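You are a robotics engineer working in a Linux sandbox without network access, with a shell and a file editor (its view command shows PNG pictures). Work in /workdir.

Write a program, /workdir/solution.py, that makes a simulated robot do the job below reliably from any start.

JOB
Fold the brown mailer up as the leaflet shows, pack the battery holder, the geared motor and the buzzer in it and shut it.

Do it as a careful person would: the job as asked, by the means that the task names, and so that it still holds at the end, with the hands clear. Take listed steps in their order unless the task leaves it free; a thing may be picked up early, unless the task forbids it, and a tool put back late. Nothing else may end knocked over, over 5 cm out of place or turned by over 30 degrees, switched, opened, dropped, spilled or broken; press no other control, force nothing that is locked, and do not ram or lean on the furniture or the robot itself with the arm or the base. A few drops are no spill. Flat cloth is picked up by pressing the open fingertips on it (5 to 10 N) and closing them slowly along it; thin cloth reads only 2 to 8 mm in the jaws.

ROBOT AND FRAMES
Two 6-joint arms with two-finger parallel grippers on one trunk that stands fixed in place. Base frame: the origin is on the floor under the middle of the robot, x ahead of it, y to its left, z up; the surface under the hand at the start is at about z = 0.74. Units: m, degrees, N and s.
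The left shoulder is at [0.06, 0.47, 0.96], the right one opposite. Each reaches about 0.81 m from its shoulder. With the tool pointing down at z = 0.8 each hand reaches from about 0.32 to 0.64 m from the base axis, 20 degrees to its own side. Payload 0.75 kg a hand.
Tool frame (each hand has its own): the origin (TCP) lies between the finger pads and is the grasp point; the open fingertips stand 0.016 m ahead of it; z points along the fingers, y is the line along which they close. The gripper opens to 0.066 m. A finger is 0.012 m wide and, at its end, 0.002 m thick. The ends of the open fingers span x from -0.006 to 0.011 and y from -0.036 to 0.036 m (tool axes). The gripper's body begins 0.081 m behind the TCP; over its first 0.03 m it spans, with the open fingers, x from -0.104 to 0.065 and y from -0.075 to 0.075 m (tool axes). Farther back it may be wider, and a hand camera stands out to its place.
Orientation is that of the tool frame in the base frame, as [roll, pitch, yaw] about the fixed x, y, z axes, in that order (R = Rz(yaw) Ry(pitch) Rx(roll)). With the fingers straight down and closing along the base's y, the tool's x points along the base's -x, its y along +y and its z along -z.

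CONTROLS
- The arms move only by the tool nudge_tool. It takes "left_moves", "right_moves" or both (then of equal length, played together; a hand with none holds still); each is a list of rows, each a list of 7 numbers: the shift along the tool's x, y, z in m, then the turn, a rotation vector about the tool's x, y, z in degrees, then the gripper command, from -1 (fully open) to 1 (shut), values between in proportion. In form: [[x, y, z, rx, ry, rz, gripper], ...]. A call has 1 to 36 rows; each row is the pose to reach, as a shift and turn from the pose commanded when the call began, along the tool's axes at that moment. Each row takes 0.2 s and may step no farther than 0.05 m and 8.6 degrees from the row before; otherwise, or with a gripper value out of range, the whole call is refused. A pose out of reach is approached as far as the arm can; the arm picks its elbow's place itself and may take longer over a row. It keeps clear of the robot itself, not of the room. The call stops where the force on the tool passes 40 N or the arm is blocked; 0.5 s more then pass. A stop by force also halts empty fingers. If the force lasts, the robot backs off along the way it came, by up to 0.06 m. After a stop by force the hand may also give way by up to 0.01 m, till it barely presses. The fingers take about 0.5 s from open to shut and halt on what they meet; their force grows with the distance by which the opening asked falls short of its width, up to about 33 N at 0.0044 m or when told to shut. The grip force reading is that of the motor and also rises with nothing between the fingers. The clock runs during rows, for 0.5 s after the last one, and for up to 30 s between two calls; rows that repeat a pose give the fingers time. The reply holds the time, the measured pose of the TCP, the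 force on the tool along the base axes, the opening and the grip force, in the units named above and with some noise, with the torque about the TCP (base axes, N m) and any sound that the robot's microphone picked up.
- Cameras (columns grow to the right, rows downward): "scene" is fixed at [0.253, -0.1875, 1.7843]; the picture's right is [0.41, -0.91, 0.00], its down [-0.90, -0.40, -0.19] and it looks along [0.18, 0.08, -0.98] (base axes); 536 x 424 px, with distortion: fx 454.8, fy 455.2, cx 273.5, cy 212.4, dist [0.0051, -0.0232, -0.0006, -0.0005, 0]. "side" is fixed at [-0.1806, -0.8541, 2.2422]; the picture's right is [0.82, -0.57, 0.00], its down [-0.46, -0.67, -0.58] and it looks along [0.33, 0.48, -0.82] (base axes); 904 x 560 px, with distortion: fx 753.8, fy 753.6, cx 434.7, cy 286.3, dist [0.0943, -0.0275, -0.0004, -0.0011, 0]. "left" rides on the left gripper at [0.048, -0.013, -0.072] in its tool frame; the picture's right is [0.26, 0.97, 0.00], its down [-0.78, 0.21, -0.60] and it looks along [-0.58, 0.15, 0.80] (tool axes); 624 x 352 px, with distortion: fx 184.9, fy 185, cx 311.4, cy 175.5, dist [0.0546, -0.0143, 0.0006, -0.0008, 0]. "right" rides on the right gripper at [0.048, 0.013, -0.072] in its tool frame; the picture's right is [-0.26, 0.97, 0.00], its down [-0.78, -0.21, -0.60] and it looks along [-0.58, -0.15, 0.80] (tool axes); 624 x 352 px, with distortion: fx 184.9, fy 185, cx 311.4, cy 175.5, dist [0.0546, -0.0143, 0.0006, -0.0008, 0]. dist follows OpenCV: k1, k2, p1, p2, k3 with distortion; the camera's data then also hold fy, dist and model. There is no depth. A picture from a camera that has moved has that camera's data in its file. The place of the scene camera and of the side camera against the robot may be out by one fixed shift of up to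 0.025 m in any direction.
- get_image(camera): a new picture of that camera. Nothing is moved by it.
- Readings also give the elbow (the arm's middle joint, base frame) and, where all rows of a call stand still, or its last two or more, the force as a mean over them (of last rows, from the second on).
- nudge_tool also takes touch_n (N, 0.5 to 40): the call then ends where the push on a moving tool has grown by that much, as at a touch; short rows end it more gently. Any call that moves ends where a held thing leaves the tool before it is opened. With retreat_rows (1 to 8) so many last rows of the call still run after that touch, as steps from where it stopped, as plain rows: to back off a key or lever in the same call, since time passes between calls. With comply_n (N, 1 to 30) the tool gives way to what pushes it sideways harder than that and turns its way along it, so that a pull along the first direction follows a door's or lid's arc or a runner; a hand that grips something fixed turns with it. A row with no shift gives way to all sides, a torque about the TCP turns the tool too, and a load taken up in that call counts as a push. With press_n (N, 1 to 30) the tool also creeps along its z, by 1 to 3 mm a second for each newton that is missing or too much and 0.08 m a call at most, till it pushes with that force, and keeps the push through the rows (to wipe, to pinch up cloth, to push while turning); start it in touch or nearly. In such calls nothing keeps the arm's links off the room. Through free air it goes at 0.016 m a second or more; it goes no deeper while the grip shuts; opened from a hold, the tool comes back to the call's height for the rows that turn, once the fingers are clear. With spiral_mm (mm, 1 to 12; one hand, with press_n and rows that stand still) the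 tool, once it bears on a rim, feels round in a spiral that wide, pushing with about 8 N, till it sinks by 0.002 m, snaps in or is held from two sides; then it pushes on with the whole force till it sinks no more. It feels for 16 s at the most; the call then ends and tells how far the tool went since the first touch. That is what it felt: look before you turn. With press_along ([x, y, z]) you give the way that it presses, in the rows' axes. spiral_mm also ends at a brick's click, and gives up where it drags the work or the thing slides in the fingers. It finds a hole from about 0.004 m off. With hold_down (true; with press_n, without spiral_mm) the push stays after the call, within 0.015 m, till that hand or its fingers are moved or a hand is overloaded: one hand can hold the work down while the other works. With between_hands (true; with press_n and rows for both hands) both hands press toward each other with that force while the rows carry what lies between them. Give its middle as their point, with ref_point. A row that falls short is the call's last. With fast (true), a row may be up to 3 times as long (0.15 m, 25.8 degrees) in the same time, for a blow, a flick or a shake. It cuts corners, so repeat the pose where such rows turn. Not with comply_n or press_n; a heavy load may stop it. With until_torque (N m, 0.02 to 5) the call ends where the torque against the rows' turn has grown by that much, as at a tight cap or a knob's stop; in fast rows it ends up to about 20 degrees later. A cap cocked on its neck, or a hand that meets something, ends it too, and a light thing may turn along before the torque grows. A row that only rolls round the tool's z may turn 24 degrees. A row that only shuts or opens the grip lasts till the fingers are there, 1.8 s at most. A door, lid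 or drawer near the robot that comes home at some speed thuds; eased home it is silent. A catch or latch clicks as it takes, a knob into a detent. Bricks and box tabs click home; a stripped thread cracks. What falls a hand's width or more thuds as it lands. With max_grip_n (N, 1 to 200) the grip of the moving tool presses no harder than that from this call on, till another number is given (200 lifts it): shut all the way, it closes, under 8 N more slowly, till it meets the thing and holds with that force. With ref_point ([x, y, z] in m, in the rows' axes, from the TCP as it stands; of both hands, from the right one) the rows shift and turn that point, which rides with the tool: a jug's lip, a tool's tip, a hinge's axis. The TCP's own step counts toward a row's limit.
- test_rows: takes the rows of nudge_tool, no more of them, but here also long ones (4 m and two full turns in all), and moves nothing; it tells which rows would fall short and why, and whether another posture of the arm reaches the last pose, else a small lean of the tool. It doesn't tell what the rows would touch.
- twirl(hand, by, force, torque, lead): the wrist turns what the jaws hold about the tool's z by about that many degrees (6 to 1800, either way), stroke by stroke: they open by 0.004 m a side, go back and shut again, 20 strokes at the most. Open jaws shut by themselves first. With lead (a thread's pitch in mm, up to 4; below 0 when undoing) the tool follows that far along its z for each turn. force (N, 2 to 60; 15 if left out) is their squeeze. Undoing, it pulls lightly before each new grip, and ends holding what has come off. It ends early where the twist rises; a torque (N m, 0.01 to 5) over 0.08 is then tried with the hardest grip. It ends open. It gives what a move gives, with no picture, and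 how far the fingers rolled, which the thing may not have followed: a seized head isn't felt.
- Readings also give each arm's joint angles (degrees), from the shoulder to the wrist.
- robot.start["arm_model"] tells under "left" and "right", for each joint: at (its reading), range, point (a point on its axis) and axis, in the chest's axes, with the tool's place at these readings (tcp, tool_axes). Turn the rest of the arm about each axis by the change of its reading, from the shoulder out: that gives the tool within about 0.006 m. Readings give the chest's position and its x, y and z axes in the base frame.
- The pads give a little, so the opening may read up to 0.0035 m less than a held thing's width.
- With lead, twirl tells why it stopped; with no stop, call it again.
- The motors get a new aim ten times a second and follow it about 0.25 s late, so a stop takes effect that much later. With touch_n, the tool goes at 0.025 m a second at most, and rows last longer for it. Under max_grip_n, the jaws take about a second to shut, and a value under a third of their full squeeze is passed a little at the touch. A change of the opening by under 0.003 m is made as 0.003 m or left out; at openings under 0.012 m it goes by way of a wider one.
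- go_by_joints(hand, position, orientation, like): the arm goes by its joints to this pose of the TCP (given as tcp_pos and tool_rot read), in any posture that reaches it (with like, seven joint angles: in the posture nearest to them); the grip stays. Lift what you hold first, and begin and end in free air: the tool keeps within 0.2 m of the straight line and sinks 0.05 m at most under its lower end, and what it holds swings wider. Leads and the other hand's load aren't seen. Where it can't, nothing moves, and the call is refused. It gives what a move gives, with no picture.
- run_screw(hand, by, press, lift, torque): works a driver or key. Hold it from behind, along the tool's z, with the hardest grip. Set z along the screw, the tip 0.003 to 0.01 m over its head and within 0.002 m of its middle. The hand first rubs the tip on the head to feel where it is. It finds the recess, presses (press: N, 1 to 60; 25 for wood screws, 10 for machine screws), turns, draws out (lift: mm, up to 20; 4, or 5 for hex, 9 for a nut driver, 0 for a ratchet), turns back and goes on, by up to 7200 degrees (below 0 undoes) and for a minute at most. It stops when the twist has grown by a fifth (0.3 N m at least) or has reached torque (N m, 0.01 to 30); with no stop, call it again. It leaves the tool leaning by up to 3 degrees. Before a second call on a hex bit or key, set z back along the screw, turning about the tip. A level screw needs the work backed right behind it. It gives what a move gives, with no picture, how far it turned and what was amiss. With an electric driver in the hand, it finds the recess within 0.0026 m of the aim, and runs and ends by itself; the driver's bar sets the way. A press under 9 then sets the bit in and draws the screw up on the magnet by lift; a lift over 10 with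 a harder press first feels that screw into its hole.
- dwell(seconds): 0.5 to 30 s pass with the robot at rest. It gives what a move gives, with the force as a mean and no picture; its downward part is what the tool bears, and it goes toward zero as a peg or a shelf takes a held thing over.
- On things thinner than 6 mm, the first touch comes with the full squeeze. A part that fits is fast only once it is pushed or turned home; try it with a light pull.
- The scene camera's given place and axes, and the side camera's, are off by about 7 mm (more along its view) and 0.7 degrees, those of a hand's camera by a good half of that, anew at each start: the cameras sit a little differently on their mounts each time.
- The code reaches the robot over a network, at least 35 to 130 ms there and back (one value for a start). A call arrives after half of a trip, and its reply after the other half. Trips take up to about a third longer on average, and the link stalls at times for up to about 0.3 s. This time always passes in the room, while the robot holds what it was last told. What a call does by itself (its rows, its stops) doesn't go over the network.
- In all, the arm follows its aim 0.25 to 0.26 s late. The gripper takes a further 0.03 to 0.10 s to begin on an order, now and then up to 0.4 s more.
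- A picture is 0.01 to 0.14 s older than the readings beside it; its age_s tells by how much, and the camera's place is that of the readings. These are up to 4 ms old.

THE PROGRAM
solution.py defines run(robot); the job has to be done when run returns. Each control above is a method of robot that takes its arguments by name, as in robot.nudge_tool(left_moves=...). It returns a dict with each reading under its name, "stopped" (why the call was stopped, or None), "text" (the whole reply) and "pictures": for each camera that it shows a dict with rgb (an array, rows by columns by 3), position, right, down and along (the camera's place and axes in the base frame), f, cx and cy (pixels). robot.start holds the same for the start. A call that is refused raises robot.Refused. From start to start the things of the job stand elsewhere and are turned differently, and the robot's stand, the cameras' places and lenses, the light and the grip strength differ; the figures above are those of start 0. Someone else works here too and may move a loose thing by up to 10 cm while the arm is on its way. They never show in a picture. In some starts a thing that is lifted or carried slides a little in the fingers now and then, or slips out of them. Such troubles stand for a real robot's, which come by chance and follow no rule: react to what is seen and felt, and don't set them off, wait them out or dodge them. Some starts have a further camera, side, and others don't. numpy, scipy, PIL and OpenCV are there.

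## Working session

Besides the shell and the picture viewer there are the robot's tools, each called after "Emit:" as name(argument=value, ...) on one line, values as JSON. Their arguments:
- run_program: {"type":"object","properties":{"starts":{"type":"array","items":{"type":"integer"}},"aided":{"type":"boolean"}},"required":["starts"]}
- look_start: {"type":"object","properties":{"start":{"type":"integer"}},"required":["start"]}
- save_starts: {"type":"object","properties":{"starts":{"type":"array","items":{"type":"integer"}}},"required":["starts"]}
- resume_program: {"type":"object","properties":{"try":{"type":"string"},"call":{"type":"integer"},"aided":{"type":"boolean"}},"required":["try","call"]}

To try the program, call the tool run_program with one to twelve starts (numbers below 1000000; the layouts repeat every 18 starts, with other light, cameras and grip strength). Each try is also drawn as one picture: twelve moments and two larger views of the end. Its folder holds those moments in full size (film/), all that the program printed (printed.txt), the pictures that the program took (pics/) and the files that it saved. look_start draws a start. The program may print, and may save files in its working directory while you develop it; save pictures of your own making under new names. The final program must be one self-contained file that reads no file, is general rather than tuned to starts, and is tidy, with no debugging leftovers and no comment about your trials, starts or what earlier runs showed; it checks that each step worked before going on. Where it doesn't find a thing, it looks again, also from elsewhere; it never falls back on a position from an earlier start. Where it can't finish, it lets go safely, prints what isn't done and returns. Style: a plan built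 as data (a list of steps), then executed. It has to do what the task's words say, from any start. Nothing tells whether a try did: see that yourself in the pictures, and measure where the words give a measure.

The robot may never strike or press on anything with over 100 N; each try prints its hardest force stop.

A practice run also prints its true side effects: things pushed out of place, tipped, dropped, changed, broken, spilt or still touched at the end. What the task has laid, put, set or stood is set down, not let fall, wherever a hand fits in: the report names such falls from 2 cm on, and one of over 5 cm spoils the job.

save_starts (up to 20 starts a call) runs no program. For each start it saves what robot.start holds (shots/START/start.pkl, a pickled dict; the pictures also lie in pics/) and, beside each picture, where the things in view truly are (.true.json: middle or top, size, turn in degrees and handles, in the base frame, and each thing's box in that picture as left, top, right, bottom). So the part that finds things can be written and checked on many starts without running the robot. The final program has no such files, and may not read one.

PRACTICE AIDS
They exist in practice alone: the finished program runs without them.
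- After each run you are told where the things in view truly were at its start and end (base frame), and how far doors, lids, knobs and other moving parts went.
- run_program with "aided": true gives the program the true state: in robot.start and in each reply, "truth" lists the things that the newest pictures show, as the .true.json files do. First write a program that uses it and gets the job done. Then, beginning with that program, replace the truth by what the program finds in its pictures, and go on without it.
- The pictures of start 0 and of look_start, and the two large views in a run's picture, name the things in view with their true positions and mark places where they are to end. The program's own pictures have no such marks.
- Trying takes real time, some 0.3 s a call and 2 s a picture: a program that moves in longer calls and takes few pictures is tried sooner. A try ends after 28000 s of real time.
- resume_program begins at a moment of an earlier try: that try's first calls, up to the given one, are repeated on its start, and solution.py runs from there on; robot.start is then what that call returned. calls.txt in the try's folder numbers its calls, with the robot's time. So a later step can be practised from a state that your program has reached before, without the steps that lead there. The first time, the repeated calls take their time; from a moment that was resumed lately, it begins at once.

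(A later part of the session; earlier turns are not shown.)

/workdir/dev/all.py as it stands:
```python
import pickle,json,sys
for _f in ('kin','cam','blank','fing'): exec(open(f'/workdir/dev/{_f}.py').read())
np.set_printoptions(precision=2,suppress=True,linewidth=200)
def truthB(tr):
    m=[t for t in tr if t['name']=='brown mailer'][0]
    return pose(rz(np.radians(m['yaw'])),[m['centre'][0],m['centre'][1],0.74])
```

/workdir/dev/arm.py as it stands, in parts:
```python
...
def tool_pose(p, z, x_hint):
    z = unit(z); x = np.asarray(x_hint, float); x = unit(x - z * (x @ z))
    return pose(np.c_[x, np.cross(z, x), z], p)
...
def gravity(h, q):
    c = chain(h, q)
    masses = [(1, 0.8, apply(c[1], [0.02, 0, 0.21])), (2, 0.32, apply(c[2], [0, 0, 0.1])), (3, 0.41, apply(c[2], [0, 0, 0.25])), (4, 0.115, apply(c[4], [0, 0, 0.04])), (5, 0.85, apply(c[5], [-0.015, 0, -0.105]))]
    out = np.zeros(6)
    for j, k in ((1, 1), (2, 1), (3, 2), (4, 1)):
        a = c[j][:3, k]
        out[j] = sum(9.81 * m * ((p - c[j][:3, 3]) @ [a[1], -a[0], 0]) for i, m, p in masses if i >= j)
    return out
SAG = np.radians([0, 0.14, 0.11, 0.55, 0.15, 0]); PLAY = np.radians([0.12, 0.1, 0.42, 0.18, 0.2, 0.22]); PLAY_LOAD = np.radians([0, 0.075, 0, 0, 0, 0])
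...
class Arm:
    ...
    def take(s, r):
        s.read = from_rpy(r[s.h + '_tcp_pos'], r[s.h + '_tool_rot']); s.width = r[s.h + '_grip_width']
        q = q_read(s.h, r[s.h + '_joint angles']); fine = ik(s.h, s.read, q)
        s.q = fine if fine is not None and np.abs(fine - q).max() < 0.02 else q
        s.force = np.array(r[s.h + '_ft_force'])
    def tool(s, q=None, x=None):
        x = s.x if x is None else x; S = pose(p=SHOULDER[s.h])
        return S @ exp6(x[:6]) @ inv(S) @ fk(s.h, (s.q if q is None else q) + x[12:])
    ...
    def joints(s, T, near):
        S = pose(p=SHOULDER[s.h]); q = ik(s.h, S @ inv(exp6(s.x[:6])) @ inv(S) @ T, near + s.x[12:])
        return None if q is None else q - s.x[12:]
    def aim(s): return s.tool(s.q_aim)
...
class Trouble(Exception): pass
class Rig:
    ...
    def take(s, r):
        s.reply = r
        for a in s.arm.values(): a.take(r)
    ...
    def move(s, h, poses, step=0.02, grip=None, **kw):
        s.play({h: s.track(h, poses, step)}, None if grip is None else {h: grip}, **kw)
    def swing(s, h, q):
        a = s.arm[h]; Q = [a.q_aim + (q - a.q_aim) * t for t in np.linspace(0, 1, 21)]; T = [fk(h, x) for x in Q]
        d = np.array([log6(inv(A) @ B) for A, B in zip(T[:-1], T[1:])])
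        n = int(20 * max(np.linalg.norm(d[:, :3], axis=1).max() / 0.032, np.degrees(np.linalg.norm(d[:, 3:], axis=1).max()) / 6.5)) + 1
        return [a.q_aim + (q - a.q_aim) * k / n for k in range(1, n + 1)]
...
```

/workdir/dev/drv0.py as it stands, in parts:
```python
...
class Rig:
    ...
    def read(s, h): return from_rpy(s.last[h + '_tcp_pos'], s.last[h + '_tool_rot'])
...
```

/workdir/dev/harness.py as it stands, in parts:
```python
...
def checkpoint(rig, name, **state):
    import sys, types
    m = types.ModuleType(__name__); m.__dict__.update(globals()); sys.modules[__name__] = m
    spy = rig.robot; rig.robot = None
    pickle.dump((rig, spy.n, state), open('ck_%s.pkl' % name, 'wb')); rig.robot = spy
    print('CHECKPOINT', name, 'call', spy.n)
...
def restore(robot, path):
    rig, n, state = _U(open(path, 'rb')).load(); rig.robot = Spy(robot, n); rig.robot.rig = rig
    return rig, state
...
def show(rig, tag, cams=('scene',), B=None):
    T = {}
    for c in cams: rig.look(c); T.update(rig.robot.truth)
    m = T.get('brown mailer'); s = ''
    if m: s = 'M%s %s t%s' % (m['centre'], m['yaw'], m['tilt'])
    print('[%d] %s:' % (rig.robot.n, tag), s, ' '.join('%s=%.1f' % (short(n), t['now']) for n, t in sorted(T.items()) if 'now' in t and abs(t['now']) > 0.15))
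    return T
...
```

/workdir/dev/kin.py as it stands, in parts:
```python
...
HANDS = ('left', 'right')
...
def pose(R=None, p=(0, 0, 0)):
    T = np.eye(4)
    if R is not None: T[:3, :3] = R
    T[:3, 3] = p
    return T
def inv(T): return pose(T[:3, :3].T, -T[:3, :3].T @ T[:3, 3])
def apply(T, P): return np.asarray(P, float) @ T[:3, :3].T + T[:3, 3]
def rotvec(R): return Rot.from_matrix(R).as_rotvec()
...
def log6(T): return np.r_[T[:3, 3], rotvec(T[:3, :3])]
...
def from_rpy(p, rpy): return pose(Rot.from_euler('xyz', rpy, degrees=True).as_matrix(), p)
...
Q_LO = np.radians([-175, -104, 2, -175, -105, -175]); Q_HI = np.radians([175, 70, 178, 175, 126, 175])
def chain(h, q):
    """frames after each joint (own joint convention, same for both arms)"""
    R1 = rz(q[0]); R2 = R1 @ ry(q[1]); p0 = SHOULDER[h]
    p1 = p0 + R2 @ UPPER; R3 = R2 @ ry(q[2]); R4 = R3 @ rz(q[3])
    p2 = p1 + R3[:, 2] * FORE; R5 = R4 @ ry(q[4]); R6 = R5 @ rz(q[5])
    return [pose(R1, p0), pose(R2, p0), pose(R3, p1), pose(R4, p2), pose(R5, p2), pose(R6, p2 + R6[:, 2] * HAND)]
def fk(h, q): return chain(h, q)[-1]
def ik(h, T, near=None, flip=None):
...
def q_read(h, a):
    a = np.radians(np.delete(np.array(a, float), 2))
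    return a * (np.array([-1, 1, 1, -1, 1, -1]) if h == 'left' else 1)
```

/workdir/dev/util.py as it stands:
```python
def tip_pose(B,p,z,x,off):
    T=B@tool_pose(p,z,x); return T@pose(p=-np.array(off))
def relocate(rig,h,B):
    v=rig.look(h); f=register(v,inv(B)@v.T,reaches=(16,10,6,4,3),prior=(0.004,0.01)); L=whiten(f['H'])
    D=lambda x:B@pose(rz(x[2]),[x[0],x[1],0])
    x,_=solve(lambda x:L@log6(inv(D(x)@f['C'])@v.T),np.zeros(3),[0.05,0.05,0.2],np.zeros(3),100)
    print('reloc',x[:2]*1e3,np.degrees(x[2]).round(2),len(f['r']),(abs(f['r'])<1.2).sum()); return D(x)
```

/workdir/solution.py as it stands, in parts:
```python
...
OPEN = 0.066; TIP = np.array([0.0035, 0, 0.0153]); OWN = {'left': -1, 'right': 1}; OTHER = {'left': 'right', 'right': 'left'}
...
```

Emit:
run_program(starts=[32,12,2,8,16], aided=true)

```text
start 32: the program ran to its end; ended at 161 s after 71 calls; force stops 0; side effects: homework box front is still touched; picture: runs/017_start32/film.png
truly, at the start (base frame, m): brown mailer middle [0.309, -0.025, 0.741], turned -104.0 degrees; battery holder middle [0.396, 0.338, 0.749], turned 33.0 degrees; brown mailer inside top [0.313, -0.026, 0.743], turned -104.0 degrees; geared motor middle [0.352, -0.459, 0.749], turned 122.0 degrees; buzzer middle [0.489, -0.262, 0.748], turned 80.0 degrees; brown mailer right back ear middle [0.368, -0.165, 0.741], turned to 0.0 degrees (shut 90.0, open 0.0); brown mailer left outer wall middle [0.341, 0.104, 0.741], turned to -0.0 degrees (shut 90.0, open 0.0); brown mailer left wall top middle [0.35, 0.14, 0.741], turned to 0.0 degrees (shut 90.0, open 0.0); brown mailer right inner wall middle [0.259, -0.225, 0.741], turned to 0.0 degrees (shut 90.0, open 0.0); brown mailer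 right wall top middle [0.268, -0.189, 0.741], turned to 0.0 degrees (shut 90.0, open 0.0); brown mailer left inner wall middle [0.359, 0.176, 0.741], turned to 0.0 degrees (shut 90.0, open 0.0); brown mailer right outer wall middle [0.277, -0.153, 0.741], turned to -0.0 degrees (shut 90.0, open 0.0); brown mailer left back ear middle [0.428, 0.071, 0.741], turned to 0.0 degrees (shut 90.0, open 0.0); brown mailer left front ear middle [0.25, 0.115, 0.741], turned to -0.0 degrees (shut 90.0, open 0.0); brown mailer right lid wing middle [0.461, -0.179, 0.741], turned to 0.0 degrees (shut 90.0, open 0.0); brown mailer back wall middle [0.399, -0.047, 0.741], turned to -0.0 degrees (shut 90.0, open 0.0)
truly, at the end (base frame, m): brown mailer middle [0.347, 0.008, 0.742], turned -92.0 degrees; battery holder middle [0.427, 0.272, 0.749], turned 17.0 degrees; brown mailer inside top [0.351, 0.008, 0.743], turned -92.0 degrees; geared motor middle [0.352, -0.459, 0.749], turned 122.0 degrees; buzzer middle [0.489, -0.262, 0.748], turned 80.0 degrees; brown mailer left front ear middle [0.259, 0.106, 0.768], turned to 92.4 degrees (shut 90.0, open 0.0); brown mailer right front ear middle [0.25, -0.109, 0.742], turned to 0.0 degrees (shut 90.0, open 0.0); brown mailer front wall middle [0.254, 0.012, 0.741], turned to 0.0 degrees (shut 90.0, open 0.0); brown mailer right outer wall middle [0.341, -0.124, 0.742], turned to 0.0 degrees (shut 90.0, open 0.0); brown mailer left outer wall middle [0.352, 0.141, 0.742], turned to -0.0 degrees (shut 90.0, open 0.0); brown mailer left wall top middle [0.354, 0.178, 0.742], turned to 0.1 degrees (shut 90.0, open 0.0); brown mailer right wall top middle [0.34, -0.161, 0.742], turned to 0.2 degrees (shut 90.0, open 0.0); brown mailer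 left inner wall middle [0.355, 0.215, 0.742], turned to 0.0 degrees (shut 90.0, open 0.0); brown mailer right inner wall middle [0.339, -0.198, 0.742], turned to -0.0 degrees (shut 90.0, open 0.0); brown mailer right back ear middle [0.434, -0.116, 0.742], turned to 0.0 degrees (shut 90.0, open 0.0); brown mailer back wall middle [0.44, 0.005, 0.742], turned to -0.0 degrees (shut 90.0, open 0.0)
truly, parts that move: brown mailer right back ear turns from 90 (shut) to 0 (open) degrees: 0 at the start, 0 to 0 on the way, 0 at the end; brown mailer left outer wall turns from 90 (shut) to 0 (open) degrees: -0 at the start, -0 to -0 on the way, -0 at the end; brown mailer left wall top turns from 90 (shut) to 0 (open) degrees: 0 at the start, 0 to 0.1 on the way, 0.1 at the end; brown mailer right inner wall turns from 90 (shut) to 0 (open) degrees: 0 at the start, 0 to 0 on the way, -0 at the end; brown mailer right wall top turns from 90 (shut) to 0 (open) degrees: 0 at the start, 0 to 0.2 on the way, 0.2 at the end; brown mailer left inner wall turns from 90 (shut) to 0 (open) degrees: 0 at the start, 0 to 0.1 on the way, 0 at the end; brown mailer right outer wall turns from 90 (shut) to 0 (open) degrees: -0 at the start, -0 to -0 on the way, 0 at the end; brown mailer left back ear turns from 90 (shut) to 0 (open) degrees: 0 at the start, 0 to 0 on the way, 0 at the end
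res 0.72 7.8 [ 0.3 -0. ] -104.34771969659634
   [37] TIGHT hands/deck/table [223.3  16.2  54.9] q5 7
   [38] TIGHT hands/deck/table [223.3  17.4  40.9] q5 6
   [39] TIGHT hands/deck/table [220.8  27.1  40.9] q5 8
reloc [ 1.5 -3.8] -3.55 128 114
reloc [-0.8  0.8] -0.45 132 125
reloc [-2.3  0.5] -2.05 149 142
reloc [-0.4 -0.1] -0.07 135 133
reloc [-5.6  3.1] -0.13 174 171
[57] up [149.7 -78.    0.8] [132.6 -80.2  30.6]: M[0.347, 0.008, 0.742] -92.0 t0 LFE=4.2 RWT=0.2
[63] up [148.5 -78.6   0.9] [134.7 -78.3  28.4]: M[0.347, 0.008, 0.742] -92.0 t0 LFE=40.1 RWT=0.2
[65] : M[0.347, 0.008, 0.742] -92.0 t0 LFE=149.6 RWT=0.2
[67] free after 150 0: M[0.347, 0.008, 0.742] -92.0 t0 LFE=76.4 RWT=0.2
[71] free after 150 30: M[0.347, 0.008, 0.742] -92.0 t0 LFE=92.4 RWT=0.2

start 12: the program ran to its end; ended at 186 s after 87 calls; force stops 0; side effects: homework box front is still touched; picture: runs/017_start12/film.png
truly, at the start (base frame, m): brown mailer middle [0.302, 0.067, 0.741], turned -85.0 degrees; battery holder middle [0.301, 0.384, 0.749], turned 57.0 degrees; brown mailer inside top [0.306, 0.067, 0.743], turned -85.0 degrees; geared motor middle [0.465, -0.289, 0.749], turned 116.0 degrees; buzzer middle [0.392, -0.22, 0.748], turned 49.0 degrees; brown mailer right inner wall middle [0.319, -0.139, 0.741], turned to 0.0 degrees (shut 90.0, open 0.0); brown mailer right wall top middle [0.316, -0.102, 0.741], turned to 0.0 degrees (shut 90.0, open 0.0); brown mailer right outer wall middle [0.313, -0.065, 0.741], turned to -0.0 degrees (shut 90.0, open 0.0); brown mailer right back ear middle [0.403, -0.046, 0.741], turned to 0.0 degrees (shut 90.0, open 0.0); brown mailer right front ear middle [0.22, -0.062, 0.741], turned to -0.0 degrees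 (shut 90.0, open 0.0); brown mailer right lid wing middle [0.495, -0.03, 0.741], turned to 0.0 degrees (shut 90.0, open 0.0); brown mailer front wall middle [0.209, 0.059, 0.741], turned to 0.0 degrees (shut 90.0, open 0.0); brown mailer left outer wall middle [0.29, 0.199, 0.741], turned to -0.0 degrees (shut 90.0, open 0.0); brown mailer left front ear middle [0.2, 0.18, 0.741], turned to -0.0 degrees (shut 90.0, open 0.0); brown mailer back wall middle [0.394, 0.075, 0.741], turned to -0.0 degrees (shut 90.0, open 0.0); brown mailer left wall top middle [0.287, 0.236, 0.741], turned to 0.0 degrees (shut 90.0, open 0.0)
truly, at the end (base frame, m): brown mailer middle [0.347, -0.001, 0.742], turned -90.0 degrees; battery holder middle [0.301, 0.384, 0.749], turned 57.0 degrees; brown mailer inside top [0.351, -0.001, 0.743], turned -90.0 degrees; geared motor middle [0.465, -0.289, 0.749], turned 116.0 degrees; buzzer middle [0.413, -0.25, 0.748], turned 63.0 degrees; brown mailer left front ear middle [0.256, 0.12, 0.745], turned to 8.2 degrees (shut 90.0, open 0.0); brown mailer front wall middle [0.254, -0.001, 0.741], turned to 0.0 degrees (shut 90.0, open 0.0); brown mailer right front ear middle [0.255, -0.122, 0.742], turned to 0.2 degrees (shut 90.0, open 0.0); brown mailer right outer wall middle [0.346, -0.134, 0.742], turned to 0.0 degrees (shut 90.0, open 0.0); brown mailer left outer wall middle [0.348, 0.131, 0.742], turned to -0.0 degrees (shut 90.0, open 0.0); brown mailer left wall top middle [0.348, 0.169, 0.742], turned to 0.2 degrees (shut 90.0, open 0.0); brown mailer right wall top middle [0.346, -0.171, 0.742], turned to 0.1 degrees (shut 90.0, open 0.0); brown mailer left inner wall middle [0.348, 0.205, 0.742], turned to -0.0 degrees (shut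 90.0, open 0.0); brown mailer right inner wall middle [0.346, -0.208, 0.742], turned to 0.0 degrees (shut 90.0, open 0.0); brown mailer right back ear middle [0.438, -0.123, 0.742], turned to -0.0 degrees (shut 90.0, open 0.0); brown mailer back wall middle [0.44, -0.002, 0.742], turned to -0.0 degrees (shut 90.0, open 0.0)
truly, parts that move: brown mailer right inner wall turns from 90 (shut) to 0 (open) degrees: 0 at the start, 0 to 0 on the way, 0 at the end; brown mailer right wall top turns from 90 (shut) to 0 (open) degrees: 0 at the start, 0 to 0.1 on the way, 0.1 at the end; brown mailer right outer wall turns from 90 (shut) to 0 (open) degrees: -0 at the start, -0 to -0 on the way, 0 at the end; brown mailer right back ear turns from 90 (shut) to 0 (open) degrees: 0 at the start, 0 to 0 on the way, -0 at the end; brown mailer right front ear turns from 90 (shut) to 0 (open) degrees: -0 at the start, -0 to 0.2 on the way, 0.2 at the end; brown mailer right lid wing turns from 90 (shut) to 0 (open) degrees: 0 at the start, 0 to 0 on the way, 0 at the end; brown mailer front wall turns from 90 (shut) to 0 (open) degrees: 0 at the start, 0 to 0 on the way, 0 at the end; brown mailer left outer wall turns from 90 (shut) to 0 (open) degrees: -0 at the start, -0 to -0 on the way, -0 at the end
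res 0.76 6.3 [0.3 0.1] -85.68581947769937
reloc [-5.7 -0.9] 0.03 121 118
reloc [-0.2  0. ] -0.01 126 117
reloc [0.3 2.7] -0.64 133 122
reloc [-0.1  0.2] -0.01 135 125
reloc [-6.6  3.4] -0.43 192 187
[61] up [152.2 -79.2   1. ] [132.4 -82.2  28.8]: M[0.343, 0.008, 0.742] -90.0 t0 LWT=0.3
[70] up [151.4 -77.9   0.9] [134.  -77.2  29.3]: M[0.344, 0.008, 0.742] -91.0 t0 LFE=0.7 LWT=0.3
[79] up [149.8 -76.4   0.7] [141.8 -75.5  25.8]: M[0.345, 0.006, 0.742] -91.0 t0 LFE=28.2 LWT=0.3
[81] : M[0.347, -0.001, 0.742] -90.0 t0 LFE=8.2 LWT=0.2 RFE=0.2
[83] free after 150 0: M[0.347, -0.001, 0.742] -90.0 t0 LFE=8.2 LWT=0.2 RFE=0.2
[87] free after 150 30: M[0.347, -0.001, 0.742] -90.0 t0 LFE=8.2 LWT=0.2 RFE=0.2

start 2: the program crashed; ended at 125 s after 68 calls; force stops 1, the hardest at 42 N; side effects: homework box front is still touched; picture: runs/017_start2/film.png
truly, at the start (base frame, m): brown mailer middle [0.313, -0.122, 0.741], turned -86.0 degrees; battery holder middle [0.471, 0.183, 0.749], turned 49.0 degrees; brown mailer inside top [0.317, -0.122, 0.743], turned -86.0 degrees; geared motor middle [0.493, -0.514, 0.749], turned -24.0 degrees; buzzer middle [0.276, -0.432, 0.748], turned -98.0 degrees; brown mailer left outer wall middle [0.304, 0.01, 0.741], turned to -0.0 degrees (shut 90.0, open 0.0); brown mailer left wall top middle [0.301, 0.047, 0.741], turned to 0.0 degrees (shut 90.0, open 0.0); brown mailer left front ear middle [0.213, -0.008, 0.741], turned to -0.0 degrees (shut 90.0, open 0.0); brown mailer left inner wall middle [0.299, 0.084, 0.741], turned to 0.0 degrees (shut 90.0, open 0.0); brown mailer left back ear middle [0.396, 0.005, 0.741], turned to 0.0 degrees (shut 90.0, open 0.0); brown mailer front wall middle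 [0.221, -0.129, 0.741], turned to 0.0 degrees (shut 90.0, open 0.0); brown mailer back wall middle [0.406, -0.116, 0.741], turned to -0.0 degrees (shut 90.0, open 0.0); brown mailer left lid wing middle [0.49, 0.003, 0.741], turned to 0.0 degrees (shut 90.0, open 0.0); brown mailer lid middle [0.497, -0.109, 0.741], turned to -0.0 degrees (shut 90.0, open 0.0); brown mailer right front ear middle [0.23, -0.25, 0.741], turned to -0.0 degrees (shut 90.0, open 0.0); brown mailer right outer wall middle [0.323, -0.254, 0.741], turned to -0.0 degrees (shut 90.0, open 0.0)
truly, at the end (base frame, m): brown mailer middle [0.341, 0.004, 0.742], turned -90.0 degrees; battery holder middle [0.471, 0.183, 0.749], turned 49.0 degrees; brown mailer inside top [0.345, 0.004, 0.743], turned -90.0 degrees; geared motor middle [0.493, -0.514, 0.749], turned -24.0 degrees; buzzer middle [0.276, -0.432, 0.748], turned -98.0 degrees; brown mailer left front ear middle [0.249, 0.125, 0.742], turned to 0.2 degrees (shut 90.0, open 0.0); brown mailer right front ear middle [0.25, -0.118, 0.742], turned to 0.0 degrees (shut 90.0, open 0.0); brown mailer front wall middle [0.248, 0.004, 0.741], turned to 0.0 degrees (shut 90.0, open 0.0); brown mailer left outer wall middle [0.34, 0.137, 0.742], turned to 0.0 degrees (shut 90.0, open 0.0); brown mailer left wall top middle [0.34, 0.174, 0.742], turned to 0.1 degrees (shut 90.0, open 0.0); brown mailer right outer wall middle [0.342, -0.128, 0.742], turned to 0.0 degrees (shut 90.0, open 0.0); brown mailer left inner wall middle [0.34, 0.211, 0.742], turned to -0.0 degrees (shut 90.0, open 0.0); brown mailer right wall top middle [0.342, -0.166, 0.742], turned to 0.2 degrees (shut 90.0, open 0.0); brown mailer right inner wall middle [0.342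, -0.203, 0.742], turned to -0.0 degrees (shut 90.0, open 0.0); brown mailer left back ear middle [0.432, 0.126, 0.742], turned to 0.0 degrees (shut 90.0, open 0.0); brown mailer right back ear middle [0.433, -0.117, 0.742], turned to 0.0 degrees (shut 90.0, open 0.0)
truly, parts that move: brown mailer left outer wall turns from 90 (shut) to 0 (open) degrees: -0 at the start, -0 to -0 on the way, 0 at the end; brown mailer left wall top turns from 90 (shut) to 0 (open) degrees: 0 at the start, 0 to 0.1 on the way, 0.1 at the end; brown mailer left front ear turns from 90 (shut) to 0 (open) degrees: -0 at the start, -0 to 0.2 on the way, 0.2 at the end; brown mailer left inner wall turns from 90 (shut) to 0 (open) degrees: 0 at the start, 0 to 0 on the way, -0 at the end; brown mailer left back ear turns from 90 (shut) to 0 (open) degrees: 0 at the start, 0 to 0 on the way, 0 at the end; brown mailer front wall turns from 90 (shut) to 0 (open) degrees: 0 at the start, 0 to 0 on the way, 0 at the end; brown mailer back wall turns from 90 (shut) to 0 (open) degrees: -0 at the start, -0 to -0 on the way, -0 at the end; brown mailer left lid wing turns from 90 (shut) to 0 (open) degrees: 0 at the start, 0 to 0 on the way, 0 at the end
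res 0.36 2.4 [ 0.3 -0.1] -85.69261363797294
reloc [8.2 5.9] 1.19 170 165
reloc [0.8 0.3] 0.11 169 150
reloc [3.  2.9] 0.81 168 154
reloc [ 0. -0.] 0.09 164 150
reloc [-7.4  4.9] -0.25 188 172
[61] up [151.3 -79.9   1.3] [134.6 -79.3  29.3]: M[0.341, 0.004, 0.742] -90.0 t0 LFE=0.2 RWT=0.2
Traceback (most recent call last):
  File "solution.py", line 451, in run
    go(rig,h,[E(0.143,0.0008,62)],0.003); p=tip_of(rig,h,B,out)*1e3
    ~~^^^^^^^^^^^^^^^^^^^^^^^^^^^^^^^^^^
  File "solution.py", line 414, in go
    def go(rig, h, stops, step=0.01, **kw): run_rows(rig, {h: rows_for(rig, h, stops, step)}, **kw)
                                            ~~~~~~~~^^^^^^^^^^^^^^^^^^^^^^^^^^^^^^^^^^^^^^^^^^^^^^^
  File "solution.py", line 413, in run_rows
    if rig.reply['stopped']: raise Trouble(rig.reply['stopped'])
                             ^^^^^^^^^^^^^^^^^^^^^^^^^^^^^^^^^^^
<run_path>.Trouble: stopped in row 4 (left hand): the force on the tool passed its limit at 42 N (the readings are from after the stop); the commanded pose is now the measured one

start 8: the program ran to its end; ended at 173 s after 78 calls; force stops 0; side effects: homework box front is still touched; picture: runs/017_start8/film.png
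truly, at the start (base frame, m): brown mailer middle [0.276, -0.107, 0.741], turned -81.0 degrees; battery holder middle [0.455, 0.23, 0.749], turned -111.0 degrees; brown mailer inside top [0.28, -0.106, 0.743], turned -81.0 degrees; geared motor middle [0.305, -0.426, 0.749], turned -49.0 degrees; buzzer middle [0.5, -0.326, 0.748], turned -13.0 degrees; brown mailer left outer wall middle [0.255, 0.024, 0.741], turned to -0.0 degrees (shut 90.0, open 0.0); brown mailer left back ear middle [0.347, 0.027, 0.741], turned to 0.0 degrees (shut 90.0, open 0.0); brown mailer left wall top middle [0.249, 0.061, 0.741], turned to 0.0 degrees (shut 90.0, open 0.0); brown mailer left inner wall middle [0.243, 0.097, 0.741], turned to 0.0 degrees (shut 90.0, open 0.0); brown mailer back wall middle [0.368, -0.092, 0.741], turned to -0.0 degrees (shut 90.0, open 0.0); brown mailer left front ear middle [0.166, -0.002, 0.741], turned to -0.0 degrees (shut 90.0, open 0.0); brown mailer front wall middle [0.185, -0.122, 0.741], turned to 0.0 degrees (shut 90.0, open 0.0); brown mailer left lid wing middle [0.441, 0.033, 0.741], turned to 0.0 degrees (shut 90.0, open 0.0); brown mailer right inner wall middle [0.309, -0.311, 0.741], turned to 0.0 degrees (shut 90.0, open 0.0); brown mailer lid middle [0.458, -0.078, 0.741], turned to -0.0 degrees (shut 90.0, open 0.0); brown mailer right wall top middle [0.303, -0.275, 0.741], turned to 0.0 degrees (shut 90.0, open 0.0)
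truly, at the end (base frame, m): brown mailer middle [0.34, -0.004, 0.742], turned -89.0 degrees; battery holder middle [0.455, 0.23, 0.749], turned -111.0 degrees; brown mailer inside top [0.344, -0.004, 0.743], turned -89.0 degrees; geared motor middle [0.305, -0.426, 0.749], turned -49.0 degrees; buzzer middle [0.5, -0.326, 0.748], turned -13.0 degrees; brown mailer left front ear middle [0.246, 0.089, 0.768], turned to 90.8 degrees (shut 90.0, open 0.0); brown mailer right front ear middle [0.251, -0.127, 0.742], turned to 0.0 degrees (shut 90.0, open 0.0); brown mailer front wall middle [0.247, -0.006, 0.741], turned to 0.0 degrees (shut 90.0, open 0.0); brown mailer right outer wall middle [0.342, -0.137, 0.742], turned to 0.0 degrees (shut 90.0, open 0.0); brown mailer left outer wall middle [0.337, 0.128, 0.742], turned to 0.0 degrees (shut 90.0, open 0.0); brown mailer left wall top middle [0.337, 0.166, 0.742], turned to 0.1 degrees (shut 90.0, open 0.0); brown mailer right wall top middle [0.343, -0.174, 0.742], turned to 0.2 degrees (shut 90.0, open 0.0); brown mailer left inner wall middle [0.336, 0.202, 0.742], turned to -0.0 degrees (shut 90.0, open 0.0); brown mailer right inner wall middle [0.344, -0.211, 0.742], turned to -0.0 degrees (shut 90.0, open 0.0); brown mailer right back ear middle [0.434, -0.124, 0.742], turned to 0.0 degrees (shut 90.0, open 0.0); brown mailer back wall middle [0.433, -0.002, 0.742], turned to -0.0 degrees (shut 90.0, open 0.0)
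truly, parts that move: brown mailer left outer wall turns from 90 (shut) to 0 (open) degrees: -0 at the start, -0 to -0 on the way, 0 at the end; brown mailer left back ear turns from 90 (shut) to 0 (open) degrees: 0 at the start, 0 to 0 on the way, 0 at the end; brown mailer left wall top turns from 90 (shut) to 0 (open) degrees: 0 at the start, 0 to 0.1 on the way, 0.1 at the end; brown mailer left inner wall turns from 90 (shut) to 0 (open) degrees: 0 at the start, 0 to 0 on the way, -0 at the end; brown mailer back wall turns from 90 (shut) to 0 (open) degrees: -0 at the start, -0 to -0 on the way, -0 at the end; brown mailer left front ear turns from 90 (shut) to 0 (open) degrees: -0 at the start, -0 to 151.6 on the way, 90.8 at the end; brown mailer front wall turns from 90 (shut) to 0 (open) degrees: 0 at the start, 0 to 0 on the way, 0 at the end; brown mailer left lid wing turns from 90 (shut) to 0 (open) degrees: 0 at the start, 0 to 0 on the way, 0 at the end
res 0.58 5.5 [ 0.3 -0.1] -80.51575028719701
   [38] TIGHT hands/deck/table [223.3   5.   40.9] q5 13
   [39] TIGHT hands/deck/table [223.2  13.6  40.9] q5 13
reloc [ 7.9 -0.5] 2.05 141 135
reloc [ 0.3 -0.7] 0.41 136 126
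reloc [6.7 0.5] 1.43 119 114
reloc [-0.2 -0.9] 0.34 148 139
reloc [-3.6  2.1] -0.26 158 154
   [58] TIGHT hands/deck/table [112.7  10.2  40.3] q5 14
[61] up [149.1 -76.7   1.1] [133.4 -76.8  31.1]: M[0.34, -0.005, 0.742] -89.0 t0 LFE=4.7 RWT=0.2
   [67] TIGHT hands/deck/table [112.7  10.2  40.3] q5 14
[70] up [147.8 -78.3   1.4] [133.5 -78.9  28.4]: M[0.34, -0.005, 0.742] -89.0 t0 LFE=41.4 RWT=0.2
[72] : M[0.34, -0.004, 0.742] -89.0 t0 LFE=151.1 RWT=0.2
[74] free after 150 0: M[0.34, -0.004, 0.742] -89.0 t0 LFE=77.4 RWT=0.2
[78] free after 150 30: M[0.34, -0.004, 0.742] -89.0 t0 LFE=90.8 RWT=0.2

start 16: the program ran to its end; ended at 170 s after 78 calls; force stops 0; side effects: homework box front is still touched; picture: runs/017_start16/film.png
truly, at the start (base frame, m): brown mailer middle [0.32, -0.094, 0.741], turned -108.0 degrees; battery holder middle [0.427, 0.283, 0.749], turned -163.0 degrees; brown mailer inside top [0.323, -0.096, 0.743], turned -108.0 degrees; geared motor middle [0.38, -0.404, 0.749], turned -116.0 degrees; buzzer middle [0.417, -0.324, 0.748], turned 146.0 degrees; brown mailer left wall top middle [0.373, 0.067, 0.741], turned to 0.0 degrees (shut 90.0, open 0.0); brown mailer left outer wall middle [0.361, 0.031, 0.741], turned to -0.0 degrees (shut 90.0, open 0.0); brown mailer left inner wall middle [0.385, 0.102, 0.741], turned to 0.0 degrees (shut 90.0, open 0.0); brown mailer left front ear middle [0.271, 0.05, 0.741], turned to -0.0 degrees (shut 90.0, open 0.0); brown mailer left back ear middle [0.445, -0.008, 0.741], turned to 0.0 degrees (shut 90.0, open 0.0); brown mailer front wall middle [0.232, -0.065, 0.741], turned to 0.0 degrees (shut 90.0, open 0.0); brown mailer right back ear middle [0.368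, -0.238, 0.741], turned to 0.0 degrees (shut 90.0, open 0.0); brown mailer back wall middle [0.408, -0.124, 0.741], turned to -0.0 degrees (shut 90.0, open 0.0); brown mailer right wall top middle [0.266, -0.256, 0.741], turned to 0.0 degrees (shut 90.0, open 0.0); brown mailer right lid wing middle [0.459, -0.259, 0.741], turned to 0.0 degrees (shut 90.0, open 0.0); brown mailer right inner wall middle [0.254, -0.29, 0.741], turned to 0.0 degrees (shut 90.0, open 0.0)
truly, at the end (base frame, m): brown mailer middle [0.344, 0.007, 0.742], turned -91.0 degrees; battery holder middle [0.427, 0.283, 0.749], turned -163.0 degrees; brown mailer inside top [0.348, 0.007, 0.743], turned -91.0 degrees; geared motor middle [0.38, -0.404, 0.749], turned -116.0 degrees; buzzer middle [0.417, -0.324, 0.748], turned 146.0 degrees; brown mailer left front ear middle [0.254, 0.103, 0.768], turned to 92.4 degrees (shut 90.0, open 0.0); brown mailer right front ear middle [0.25, -0.112, 0.742], turned to 0.0 degrees (shut 90.0, open 0.0); brown mailer front wall middle [0.251, 0.009, 0.741], turned to 0.0 degrees (shut 90.0, open 0.0); brown mailer right outer wall middle [0.342, -0.125, 0.742], turned to 0.0 degrees (shut 90.0, open 0.0); brown mailer left outer wall middle [0.347, 0.14, 0.742], turned to -0.0 degrees (shut 90.0, open 0.0); brown mailer left wall top middle [0.347, 0.177, 0.742], turned to 0.1 degrees (shut 90.0, open 0.0); brown mailer right wall top middle [0.341, -0.162, 0.742], turned to 0.3 degrees (shut 90.0, open 0.0); brown mailer left inner wall middle [0.348, 0.214, 0.742], turned to -0.0 degrees (shut 90.0, open 0.0); brown mailer right inner wall middle [0.34, -0.199, 0.742], turned to -0.0 degrees (shut 90.0, open 0.0); brown mailer right back ear middle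 [0.433, -0.116, 0.742], turned to 0.1 degrees (shut 90.0, open 0.0); brown mailer back wall middle [0.437, 0.006, 0.742], turned to -0.0 degrees (shut 90.0, open 0.0)
truly, parts that move: brown mailer left wall top turns from 90 (shut) to 0 (open) degrees: 0 at the start, 0 to 0.1 on the way, 0.1 at the end; brown mailer left outer wall turns from 90 (shut) to 0 (open) degrees: -0 at the start, -0 to -0 on the way, -0 at the end; brown mailer left inner wall turns from 90 (shut) to 0 (open) degrees: 0 at the start, 0 to 0 on the way, -0 at the end; brown mailer left front ear turns from 90 (shut) to 0 (open) degrees: -0 at the start, -0 to 154.1 on the way, 92.4 at the end; brown mailer left back ear turns from 90 (shut) to 0 (open) degrees: 0 at the start, 0 to 0 on the way, 0 at the end; brown mailer front wall turns from 90 (shut) to 0 (open) degrees: 0 at the start, 0 to 0 on the way, 0 at the end; brown mailer right back ear turns from 90 (shut) to 0 (open) degrees: 0 at the start, 0 to 0.1 on the way, 0.1 at the end; brown mailer back wall turns from 90 (shut) to 0 (open) degrees: -0 at the start, -0 to -0 on the way, -0 at the end
res 0.49 2.3 [ 0.3 -0.1] -108.17611618722158
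reloc [5.3 4.5] -2.23 125 112
reloc [0.3 0.7] -0.24 144 135
reloc [0.6 3.8] -0.57 137 126
reloc [0.4 0.1] 0.03 144 132
reloc [-8.7  4.5] -0.25 195 190
[61] up [148.6 -77.8   1.1] [131.8 -79.9  31.2]: M[0.344, 0.007, 0.742] -91.0 t0 LFE=4.2 RWT=0.3
[70] up [146.4 -77.2   1.2] [133.1 -78.7  27.3]: M[0.344, 0.007, 0.742] -91.0 t0 LFE=40.2 RWT=0.3
[72] : M[0.344, 0.007, 0.742] -91.0 t0 LFE=153.8 RWT=0.3
[74] free after 150 0: M[0.344, 0.007, 0.742] -91.0 t0 LFE=78.7 RWT=0.3
[78] free after 150 30: M[0.344, 0.007, 0.742] -91.0 t0 LFE=92.4 RWT=0.3
```

```bash
cd /workdir
cd dev; cat > stiff.py <<'E'
import glob
exec(open('/workdir/dev/all.py').read())
exec(open('/workdir/dev/arm.py').read())
def jac(h,q):
    c=chain(h,q); p=c[5][:3,3]; J=np.zeros((6,6))
    for j,k in enumerate((2,1,1,2,1,2)):
        a=c[j][:3,k]; J[:3,j]=np.cross(a,p-c[j][:3,3]); J[3:,j]=a
    return J
rows=[]
for f in sorted(glob.glob('/workdir/runs/01[4-7]*/log.pkl')):
  for h in HANDS:
    last=None
    for e in pickle.load(open(f,'rb')):
        r=e[h]; q=ik(h,from_rpy(r['pos'],r['rot']),q_read(h,r['q']))
        if last is not None and np.abs(r['cmd']-last).max()<1e-6: continue
        last=r['cmd']
        if abs(q[4])<0.35: continue
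        J=jac(h,q); rows.append((np.degrees(r['cmd']-q),J[:3].T@np.array(r['f']),gravity(h,q),r['side'],np.array(r['f']),J.T@np.r_[r['f'],r['m']],r['pos'][2]))
D,Tq,G,S,F,T6,Z=map(np.array,zip(*rows)); print(len(D))
np.set_printoptions(precision=3)
big=np.linalg.norm(F,axis=1)>17; print(big.sum())
for j in range(6):
    A=np.c_[-Tq[:,j],G[:,j],S[:,j],np.ones(len(D))]
    for m in (Z>0.8,big):
        x=np.linalg.lstsq(A[m],D[m,j],rcond=None)[0]; print('j',j+1,m.sum(),x,'res %.2f'%(A[m]@x-D[m,j]).std(),'d std %.2f'%D[m,j].std(),'tq std %.2f'%Tq[m,j].std())
np.set_printoptions(precision=2)
for i in np.nonzero(big)[0][::3][:22]: print(F[i],(D[i]+np.degrees(SAG)*G[i]),-Tq[i],S[i].round())
E
python3 stiff.py
```

```text
250
26
j 1 140 [ 0.021 -0.     0.105 -0.034] res 0.17 d std 0.20 tq std 0.56
j 1 26 [ 0.609  0.     0.126 -0.125] res 0.30 d std 0.65 tq std 0.83
j 2 140 [-0.036 -0.17   0.726  0.263] res 0.23 d std 0.67 tq std 1.09
j 2 26 [ 0.099  0.059 -0.216 -0.216] res 0.14 d std 0.21 tq std 1.76
j 3 140 [ 0.071 -0.158  0.262  0.129] res 0.23 d std 0.48 tq std 1.87
j 3 26 [ 0.233 -0.33   0.018  0.606] res 0.18 d std 0.40 tq std 1.40
j 4 140 [ 0.107 -0.812  0.111  0.024] res 0.39 d std 0.44 tq std 0.24
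j 4 26 [1.519 2.391 0.35  0.199] res 0.39 d std 0.69 tq std 0.33
j 5 140 [-0.011 -0.214  0.226  0.023] res 0.22 d std 0.34 tq std 1.09
j 5 26 [-0.12   0.553  0.401 -0.555] res 0.21 d std 0.43 tq std 0.55
j 6 140 [ 0.     0.     0.057 -0.069] res 0.44 d std 0.44 tq std 0.00
j 6 26 [ 0.    -0.     0.41  -0.034] res 0.60 d std 0.72 tq std 0.00
[-5.2  7.2 31.8] [-0.16  1.28  0.15 -0.26 -1.03  0.31] [-0.07  8.02  0.61 -0.03 -1.56 -0.  ] [-1.  1.  1.  1. -1. -1.]
[-8.8 20.  17.5] [-1.68  1.25 -1.31 -0.57 -0.6   0.91] [-1.27  2.8  -5.48 -0.81 -1.32 -0.  ] [-1.  1. -1.  1. -1. -1.]
[-6.4 15.4 16.5] [-1.35  1.07 -0.98 -0.55  0.2  -0.13] [-1.13  3.33 -3.49 -0.52 -0.93 -0.  ] [-1.  1. -1. -1.  1. -1.]
[-7.5 -8.8 12.6] [ 0.42  1.5  -0.46  0.01  0.06 -0.44] [ 0.11  3.21 -1.95  0.27 -1.44 -0.  ] [ 1.  1. -1. -1.  1.  1.]
[-5.4 -9.9 19.4] [ 0.03  1.65  0.27  0.4  -0.93 -0.61] [-0.01  6.7   0.12 -0.08 -1.23 -0.  ] [ 1.  1. -1.  1. -1. -1.]
[-8.3 11.2 16.6] [-0.4   1.42 -0.54 -0.32 -0.76  0.29] [-0.28  4.44 -2.09 -0.24 -1.68 -0.  ] [-1.  1. -1. -1. -1.  1.]
[-5.6 -9.6 17.2] [-0.08  1.71  0.    0.59 -0.68 -0.71] [-0.18  5.53 -0.56 -0.03 -1.35 -0.  ] [ 1.  1. -0.  1. -1. -1.]
[-9.9 12.8 20.3] [-0.24  1.4  -0.47  0.04 -0.83 -0.24] [-0.11  5.47 -2.33 -0.21 -1.8  -0.  ] [-1.  1. -1. -1. -1.  1.]
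[-8.2 -9.4 16.6] [ 0.02  1.35 -0.33  1.02 -0.74 -1.17] [ 0.05  4.53 -1.67  0.18 -1.72 -0.  ] [-1.  1. -1.  1. -1. -1.]
```

```bash
cd /workdir
cat > dev/card.py <<'E'
MID = 0.0015
def panels():
    """name: (parent, a point of the crease, the way the panel lies from it, outline), all in the flat blank"""
    both = lambda half: np.r_[half, (np.array(half) * [-1, 1])[::-1]]
    P = {'base': (None, (0, 0), (0, 0), both([(98.3, -59), (98.3, 59)])),
         'front': ('base', (0, -59), (0, -1), both([(3, -116.5), (9, -121), (11, -127), (95, -127), (95, -59)])),
         'back': ('base', (0, 59), (0, 1), both([(95, 59), (95, 127)])),
         'lid': ('back', (0, 127), (0, 1), both([(87.5, 127), (87.5, 241)])),
         'tuck': ('lid', (0, 241), (0, 1), both([(81.5, 241), (81.5, 288), (77, 298), (66, 303)]))}
    ear = np.array([(95, 62), (145, 62), (148, 65), (148, 111.5), (124, 124), (95, 124.5)])
    half = {'outer': ('base', 98.3, [(98.3, -60), (166.3, -60), (166.3, 60), (98.3, 60)]),
            'top': ('outer', 166.3, [(166.3, -57), (173.2, -57), (173.2, 57), (166.3, 57)]),
            'inner': ('top', 173.2, [(173.2, -57), (240, -53), (240, 53), (173.2, 57)]),
            'front ear': ('front', 95, (ear * [1, -1])[::-1]), 'back ear': ('back', 95, ear),
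            'wing': ('lid', 87.5, [(87.5, 130), (100, 132.5), (113, 141), (128, 156), (144, 180), (144.3, 213), (87.5, 236)])}
    for h, s in OWN.items():
        for name, (parent, x, outline) in half.items():
            P[h + ' ' + name] = (h + ' ' + parent if parent in half else parent, (s * x, 0), (s, 0), (np.array(outline) * [s, 1])[::s])
    return {n: (parent, np.r_[np.array(at) * 1e-3, MID], np.cross(np.r_[way, 0], [0, 0, 1.]), np.array(outline) * 1e-3) for n, (parent, at, way, outline) in P.items()}
PANELS = panels()
def frames(angles):
    """where each panel of the flat blank goes in the box frame, for these crease angles in degrees"""
    out = {}
    for name, (parent, at, axis, outline) in PANELS.items():
        R = Rot.from_rotvec(axis * np.radians(angles.get(name, 0.0))).as_matrix()
        out[name] = out[parent] @ pose(R, at - R @ at) if parent else np.eye(4)
    return out
def on(name, angles, x, y, lift=0.0):
    """a point of a panel, lift outside its outer face; sides are given as the right one"""
    return apply(frames(angles)[name], [x, y, -lift])
E
cat > dev/move.py <<'E'
from collections import namedtuple
TABLE = 0.74; OPEN = 0.066; TIP = np.array([0.0035, 0, 0.0153]); OWN = {'left': -1, 'right': 1}; OTHER = {'left': 'right', 'right': 'left'}
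X_, Y_, Z_ = np.eye(3)
def sind(a): return np.sin(np.radians(a))
def cosd(a): return np.cos(np.radians(a))
def way(az, el): return np.array([cosd(el) * cosd(az), cosd(el) * sind(az), -sind(el)])
Stop = namedtuple('Stop', 'T width push')
def stop(h, B, p, z, x, w=0.0, finger=None, push=(0, 0, 0)):
    """a fingertip's place, the tool's axes, the opening and the force to exert, in the box frame with X toward the hand's own side"""
    m = np.array([OWN[h], 1, 1]); T = tool_pose(m * p, m * z, m * np.asarray(x, float)); off = TIP.copy()
    if finger is not None: off[1] = np.sign(T[:3, 1] @ (m * finger)) * (w / 2 + 0.001)
    T = B @ T @ pose(p=-off); F = B[:3, :3] @ (m * push)
    return Stop(T, w, np.r_[F, np.cross(T[:3, :3] @ off, F)])
def jacobian(h, q):
    c = chain(h, q); axes = [c[j][:3, k] for j, k in enumerate((2, 1, 1, 2, 1, 2))]
    return np.array([np.r_[np.cross(a, c[5][:3, 3] - T[:3, 3]), a] for a, T in zip(axes, c)]).T
GIVE = np.radians([0.75, 0.15, 0.16, 0.8, 0.35, 2.0])
def order(a, q, push):
    load = jacobian(a.h, q).T @ push; g = gravity(a.h, q); want = q + GIVE * load
    a.side = np.clip(a.side + (want - getattr(a, 'want', a.q_aim)) / np.radians(0.1), -1, 1); a.q_aim, a.want, a.push = q, want, push
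    a.q_cmd = want - SAG * g + (PLAY + PLAY_LOAD * np.abs(g)) * a.side + a.bias
    return fk(a.h, a.q_cmd)
def felt(a):
    load = (a.want - a.q) / GIVE; W = GIVE / np.radians([0.15, 0.25, 0.25, 0.3, 0.25, 1.0]); J = jacobian(a.h, a.q)[:3].T
    return np.linalg.lstsq(J * W[:, None], load * W, rcond=None)[0]
def tip_of(rig, h, B, finger=None):
    a = rig.arm[h]; m = np.array([OWN[h], 1, 1]); T = inv(B) @ a.tool(); off = TIP.copy()
    if finger is not None: off[1] = np.sign(T[:3, 1] @ (m * finger)) * (a.width / 2 + 0.001)
    return m * apply(T, off)
def balls(a, q, w):
    """the hand and forearm as balls"""
    T = a.tool(q); c = chain(a.h, q + a.x[12:]); out = []
    for s in (1, -1):
        out += [(0.0035 - 0.075 * t, s * (w / 2 + 0.001 + 0.27 * t), 0.0153 - t, 0.005 + 0.2 * t) for t in (0.005, 0.02, 0.04, 0.06, 0.074)]
    out += [(x, y, z, 0.02) for x in (-0.015, 0.015) for y in (-0.055, -0.02, 0.02, 0.055) for z in (-0.1, -0.125)]
    out += [(-0.08, 0, -0.105, 0.027), (-0.05, 0, -0.125, 0.025), (0.048, 0, -0.09, 0.022), (0, 0, -0.16, 0.04), (0, 0, -0.2, 0.045)]
    out = np.array(out); P = apply(T, out[:, :3]); e, wr = c[2][:3, 3], c[3][:3, 3]
    return np.r_[P, [wr + (e - wr) * t for t in (0.2, 0.4, 0.6, 0.8, 1)]], np.r_[out[:, 3], [0.04] * 5]
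def gaps(rig, qs, ws):
    b = {h: balls(rig.arm[h], qs[h], ws[h]) for h in HANDS}; (P, r), (Q, u) = b['left'], b['right']
    hands = (np.linalg.norm(P[:, None] - Q[None], axis=2) - r[:, None] - u[None]).min()
    P, r = np.r_[P, Q], np.r_[r, u]; body = r > 0.0199
    deck = (np.hypot(np.maximum(P[:, 0] - 0.176, 0), np.maximum(np.abs(P[:, 2] - 0.88) - 0.025, 0)) - r).min()
    return np.array([hands, deck, (P[body, 2] - r[body] - TABLE).min()])
def now_row(a): return np.r_[a.q_aim, (1 - a.grip) / 2 * OPEN, getattr(a, 'push', np.zeros(6))]
def rows_for(rig, h, stops, step, turn=5.0):
    a = rig.arm[h]; q = a.q_aim; A = a.aim(); e0 = now_row(a)[6:]; out = []
    for T, w, push in stops:
        d = T[:3, 3] - A[:3, 3]; v = rotvec(A[:3, :3].T @ T[:3, :3]); e = np.r_[w, push]
        n = int(max(np.linalg.norm(d) / step, np.degrees(np.linalg.norm(v)) / turn, abs(w - e0[0]) / 0.02, np.linalg.norm(e[1:4] - e0[1:4]) / 4)) + 1
        for k in range(1, n + 1):
            q = a.joints(pose(A[:3, :3] @ Rot.from_rotvec(v * k / n).as_matrix(), A[:3, 3] + d * k / n), q)
            if q is None or (q < Q_LO + 0.02).any() or (q > Q_HI - 0.02).any(): raise Trouble('the %s hand cannot reach its aim %s' % (h, q if q is None else np.degrees(q)))
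            out.append(np.r_[q, e0 + (e - e0) * k / n])
        A, e0 = T, e
    return np.array(out)
def run_rows(rig, paths, **kw):
    n = max(len(p) for p in paths.values()); now = {h: now_row(rig.arm[h]) for h in HANDS}
    paths = {h: np.stack([np.interp(np.arange(1, n + 1) / n * len(p), np.arange(len(p) + 1), c) for c in np.r_[[now[h]], p].T], 1) for h, p in paths.items()}
    at = lambda h, k: paths[h][k] if h in paths else now[h]
    g = np.min([gaps(rig, {h: at(h, k)[:6] for h in HANDS}, {h: at(h, k)[6] for h in HANDS}) for k in range(n)], 0)
    q5 = min(np.abs(p[:, 4]).min() for p in paths.values())
    if g[0] < 0.008 or g[1] < -0.009 or g[2] < 0.005 or q5 < 0.2: print('   [%d] TIGHT hands/deck/table' % rig.robot.n, g * 1e3, 'q5 %.0f' % np.degrees(q5))
    if g.min() < -0.025: raise Trouble('collision')
    for i in range(0, n, 36):
        moves = {}
        for h, p in paths.items():
            a = rig.arm[h]; back = inv(a.cmd); rows = []
            for row in p[i:i + 36]:
                a.cmd = order(a, row[:6], row[7:]); v = log6(back @ a.cmd); a.grip = float(np.clip(1 - 2 * row[6] / OPEN, -1, 1)); rows.append(np.r_[v[:3], np.degrees(v[3:]), a.grip].tolist())
            moves[h + '_moves'] = rows
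        rig.take(rig.robot.nudge_tool(**moves, **kw))
        if rig.reply['stopped']: raise Trouble(rig.reply['stopped'])
def go(rig, h, stops, step=0.01, **kw): run_rows(rig, {h: rows_for(rig, h, stops, step)}, **kw)
def both(rig, stops, step=0.01, **kw): run_rows(rig, {h: rows_for(rig, h, s, step) for h, s in stops.items()}, **kw)
def fly(rig, stops):
    paths = {}
    for h, (T, w, push) in stops.items():
        a = rig.arm[h]; q = a.joints(T, np.r_[a.q_aim[:3], 0, 1.2, 0])
        if q is None: raise Trouble('no reach')
        q[3:] = (q[3:] + np.pi) % (2 * np.pi) - np.pi
        paths[h] = np.array([np.r_[x, w, np.zeros(6)] for x in rig.swing(h, q)])
    run_rows(rig, paths)
def settle(rig, h, tol=0.0008, tries=4):
    a = rig.arm[h]
    for k in range(tries):
        if np.linalg.norm(a.tool()[:3, 3] - a.aim()[:3, 3]) < tol: return
        e = a.q_aim - a.q; big = np.abs(e) > np.radians([0.06, 0.06, 0.08, 0.2, 0.12, 0.4])
        turn = big & (np.sign(e) * a.side < 0.5)
        a.side = np.where(big, np.sign(e), a.side); a.bias = a.bias + np.where(big & ~turn, 0.9 * e, 0)
        run_rows(rig, {h: np.array([now_row(a)] * 2)})
def wait(rig, t): rig.take(rig.robot.dwell(seconds=t))
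E
cat > dev/mk.sh <<'E'
#!/bin/bash
cd /workdir; cat dev/kin.py dev/cam.py dev/blank.py dev/fing.py dev/arm.py dev/cal0.py dev/harness.py dev/util.py dev/move.py dev/card.py "$@" > solution.py; python3 -c "import ast;ast.parse(open('solution.py').read())"
E
cat > dev/exp12.py <<'E'
def hold(rig,h,B,X,Y,az=180,el=62,x=(0,-1,0),N=13):
    H=lambda z,f=0:stop(h,B,[X,Y,z],way(az,el),x,0.0,push=(0,0,-f))
    go(rig,h,[H(0.04),H(0.012)],0.02); go(rig,h,[H(0.004),H(0.0036,N)],0.004)
    print('hold',tip_of(rig,h,B)*1e3,rig.arm[h].force,felt(rig.arm[h]))
    return lambda: go(rig,h,[H(0.004),H(0.04)],0.015)
def lift(rig,h,B,hinge,edge,Y,name,N=4,el=62):
    x=[0,-1,0]; r=edge-hinge+0.001
    A=lambda r,t,f=0,dz=0:stop(h,B,[hinge+r*cosd(t),Y,0.0008+dz+r*sind(t)],way(180,el),x,OPEN,X_,(-f*cosd(t),0,-f*sind(t)))
    for k in range(4):
        go(rig,h,[A(r+0.005,0,dz=0.008),A(r+0.004,0)],0.005); settle(rig,h,0.0005); p0=tip_of(rig,h,B,X_)*1e3
        go(rig,h,[A(r,0),A(r-0.001,0,N)],0.003); p=tip_of(rig,h,B,X_)*1e3; f=felt(rig.arm[h])
        go(rig,h,[A(r-0.001,t,N) for t in (10,20,30)],0.004); T=show(rig,'up %s %s %s %s'%(p0,p,f,tip_of(rig,h,B,X_)*1e3),(h,))
        go(rig,h,[A(r+0.012,30),A(r+0.012,8)],0.01); T=show(rig,'free',(h,))
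        if T[name]['now']>9: return
def run(robot):
    rig,st=restore(robot,'/workdir/runs/010_start14/ck_std.pkl'); B=st['B']
    h='left'; o='right'
    up=hold(rig,o,B,0.06,0.085)
    go(rig,h,[stop(h,B,[0.16,0.085,z],way(180,62),-Y_,OPEN,X_) for z in (0.05,0.02)],0.02); B=relocate(rig,h,B)
    lift(rig,h,B,0.095,0.148,0.09,'left back ear')
    up(); B=relocate(rig,h,B)
    checkpoint(rig,'ear',B=B)
E
dev/mk.sh dev/exp12.py
```

```text
(no output)
```

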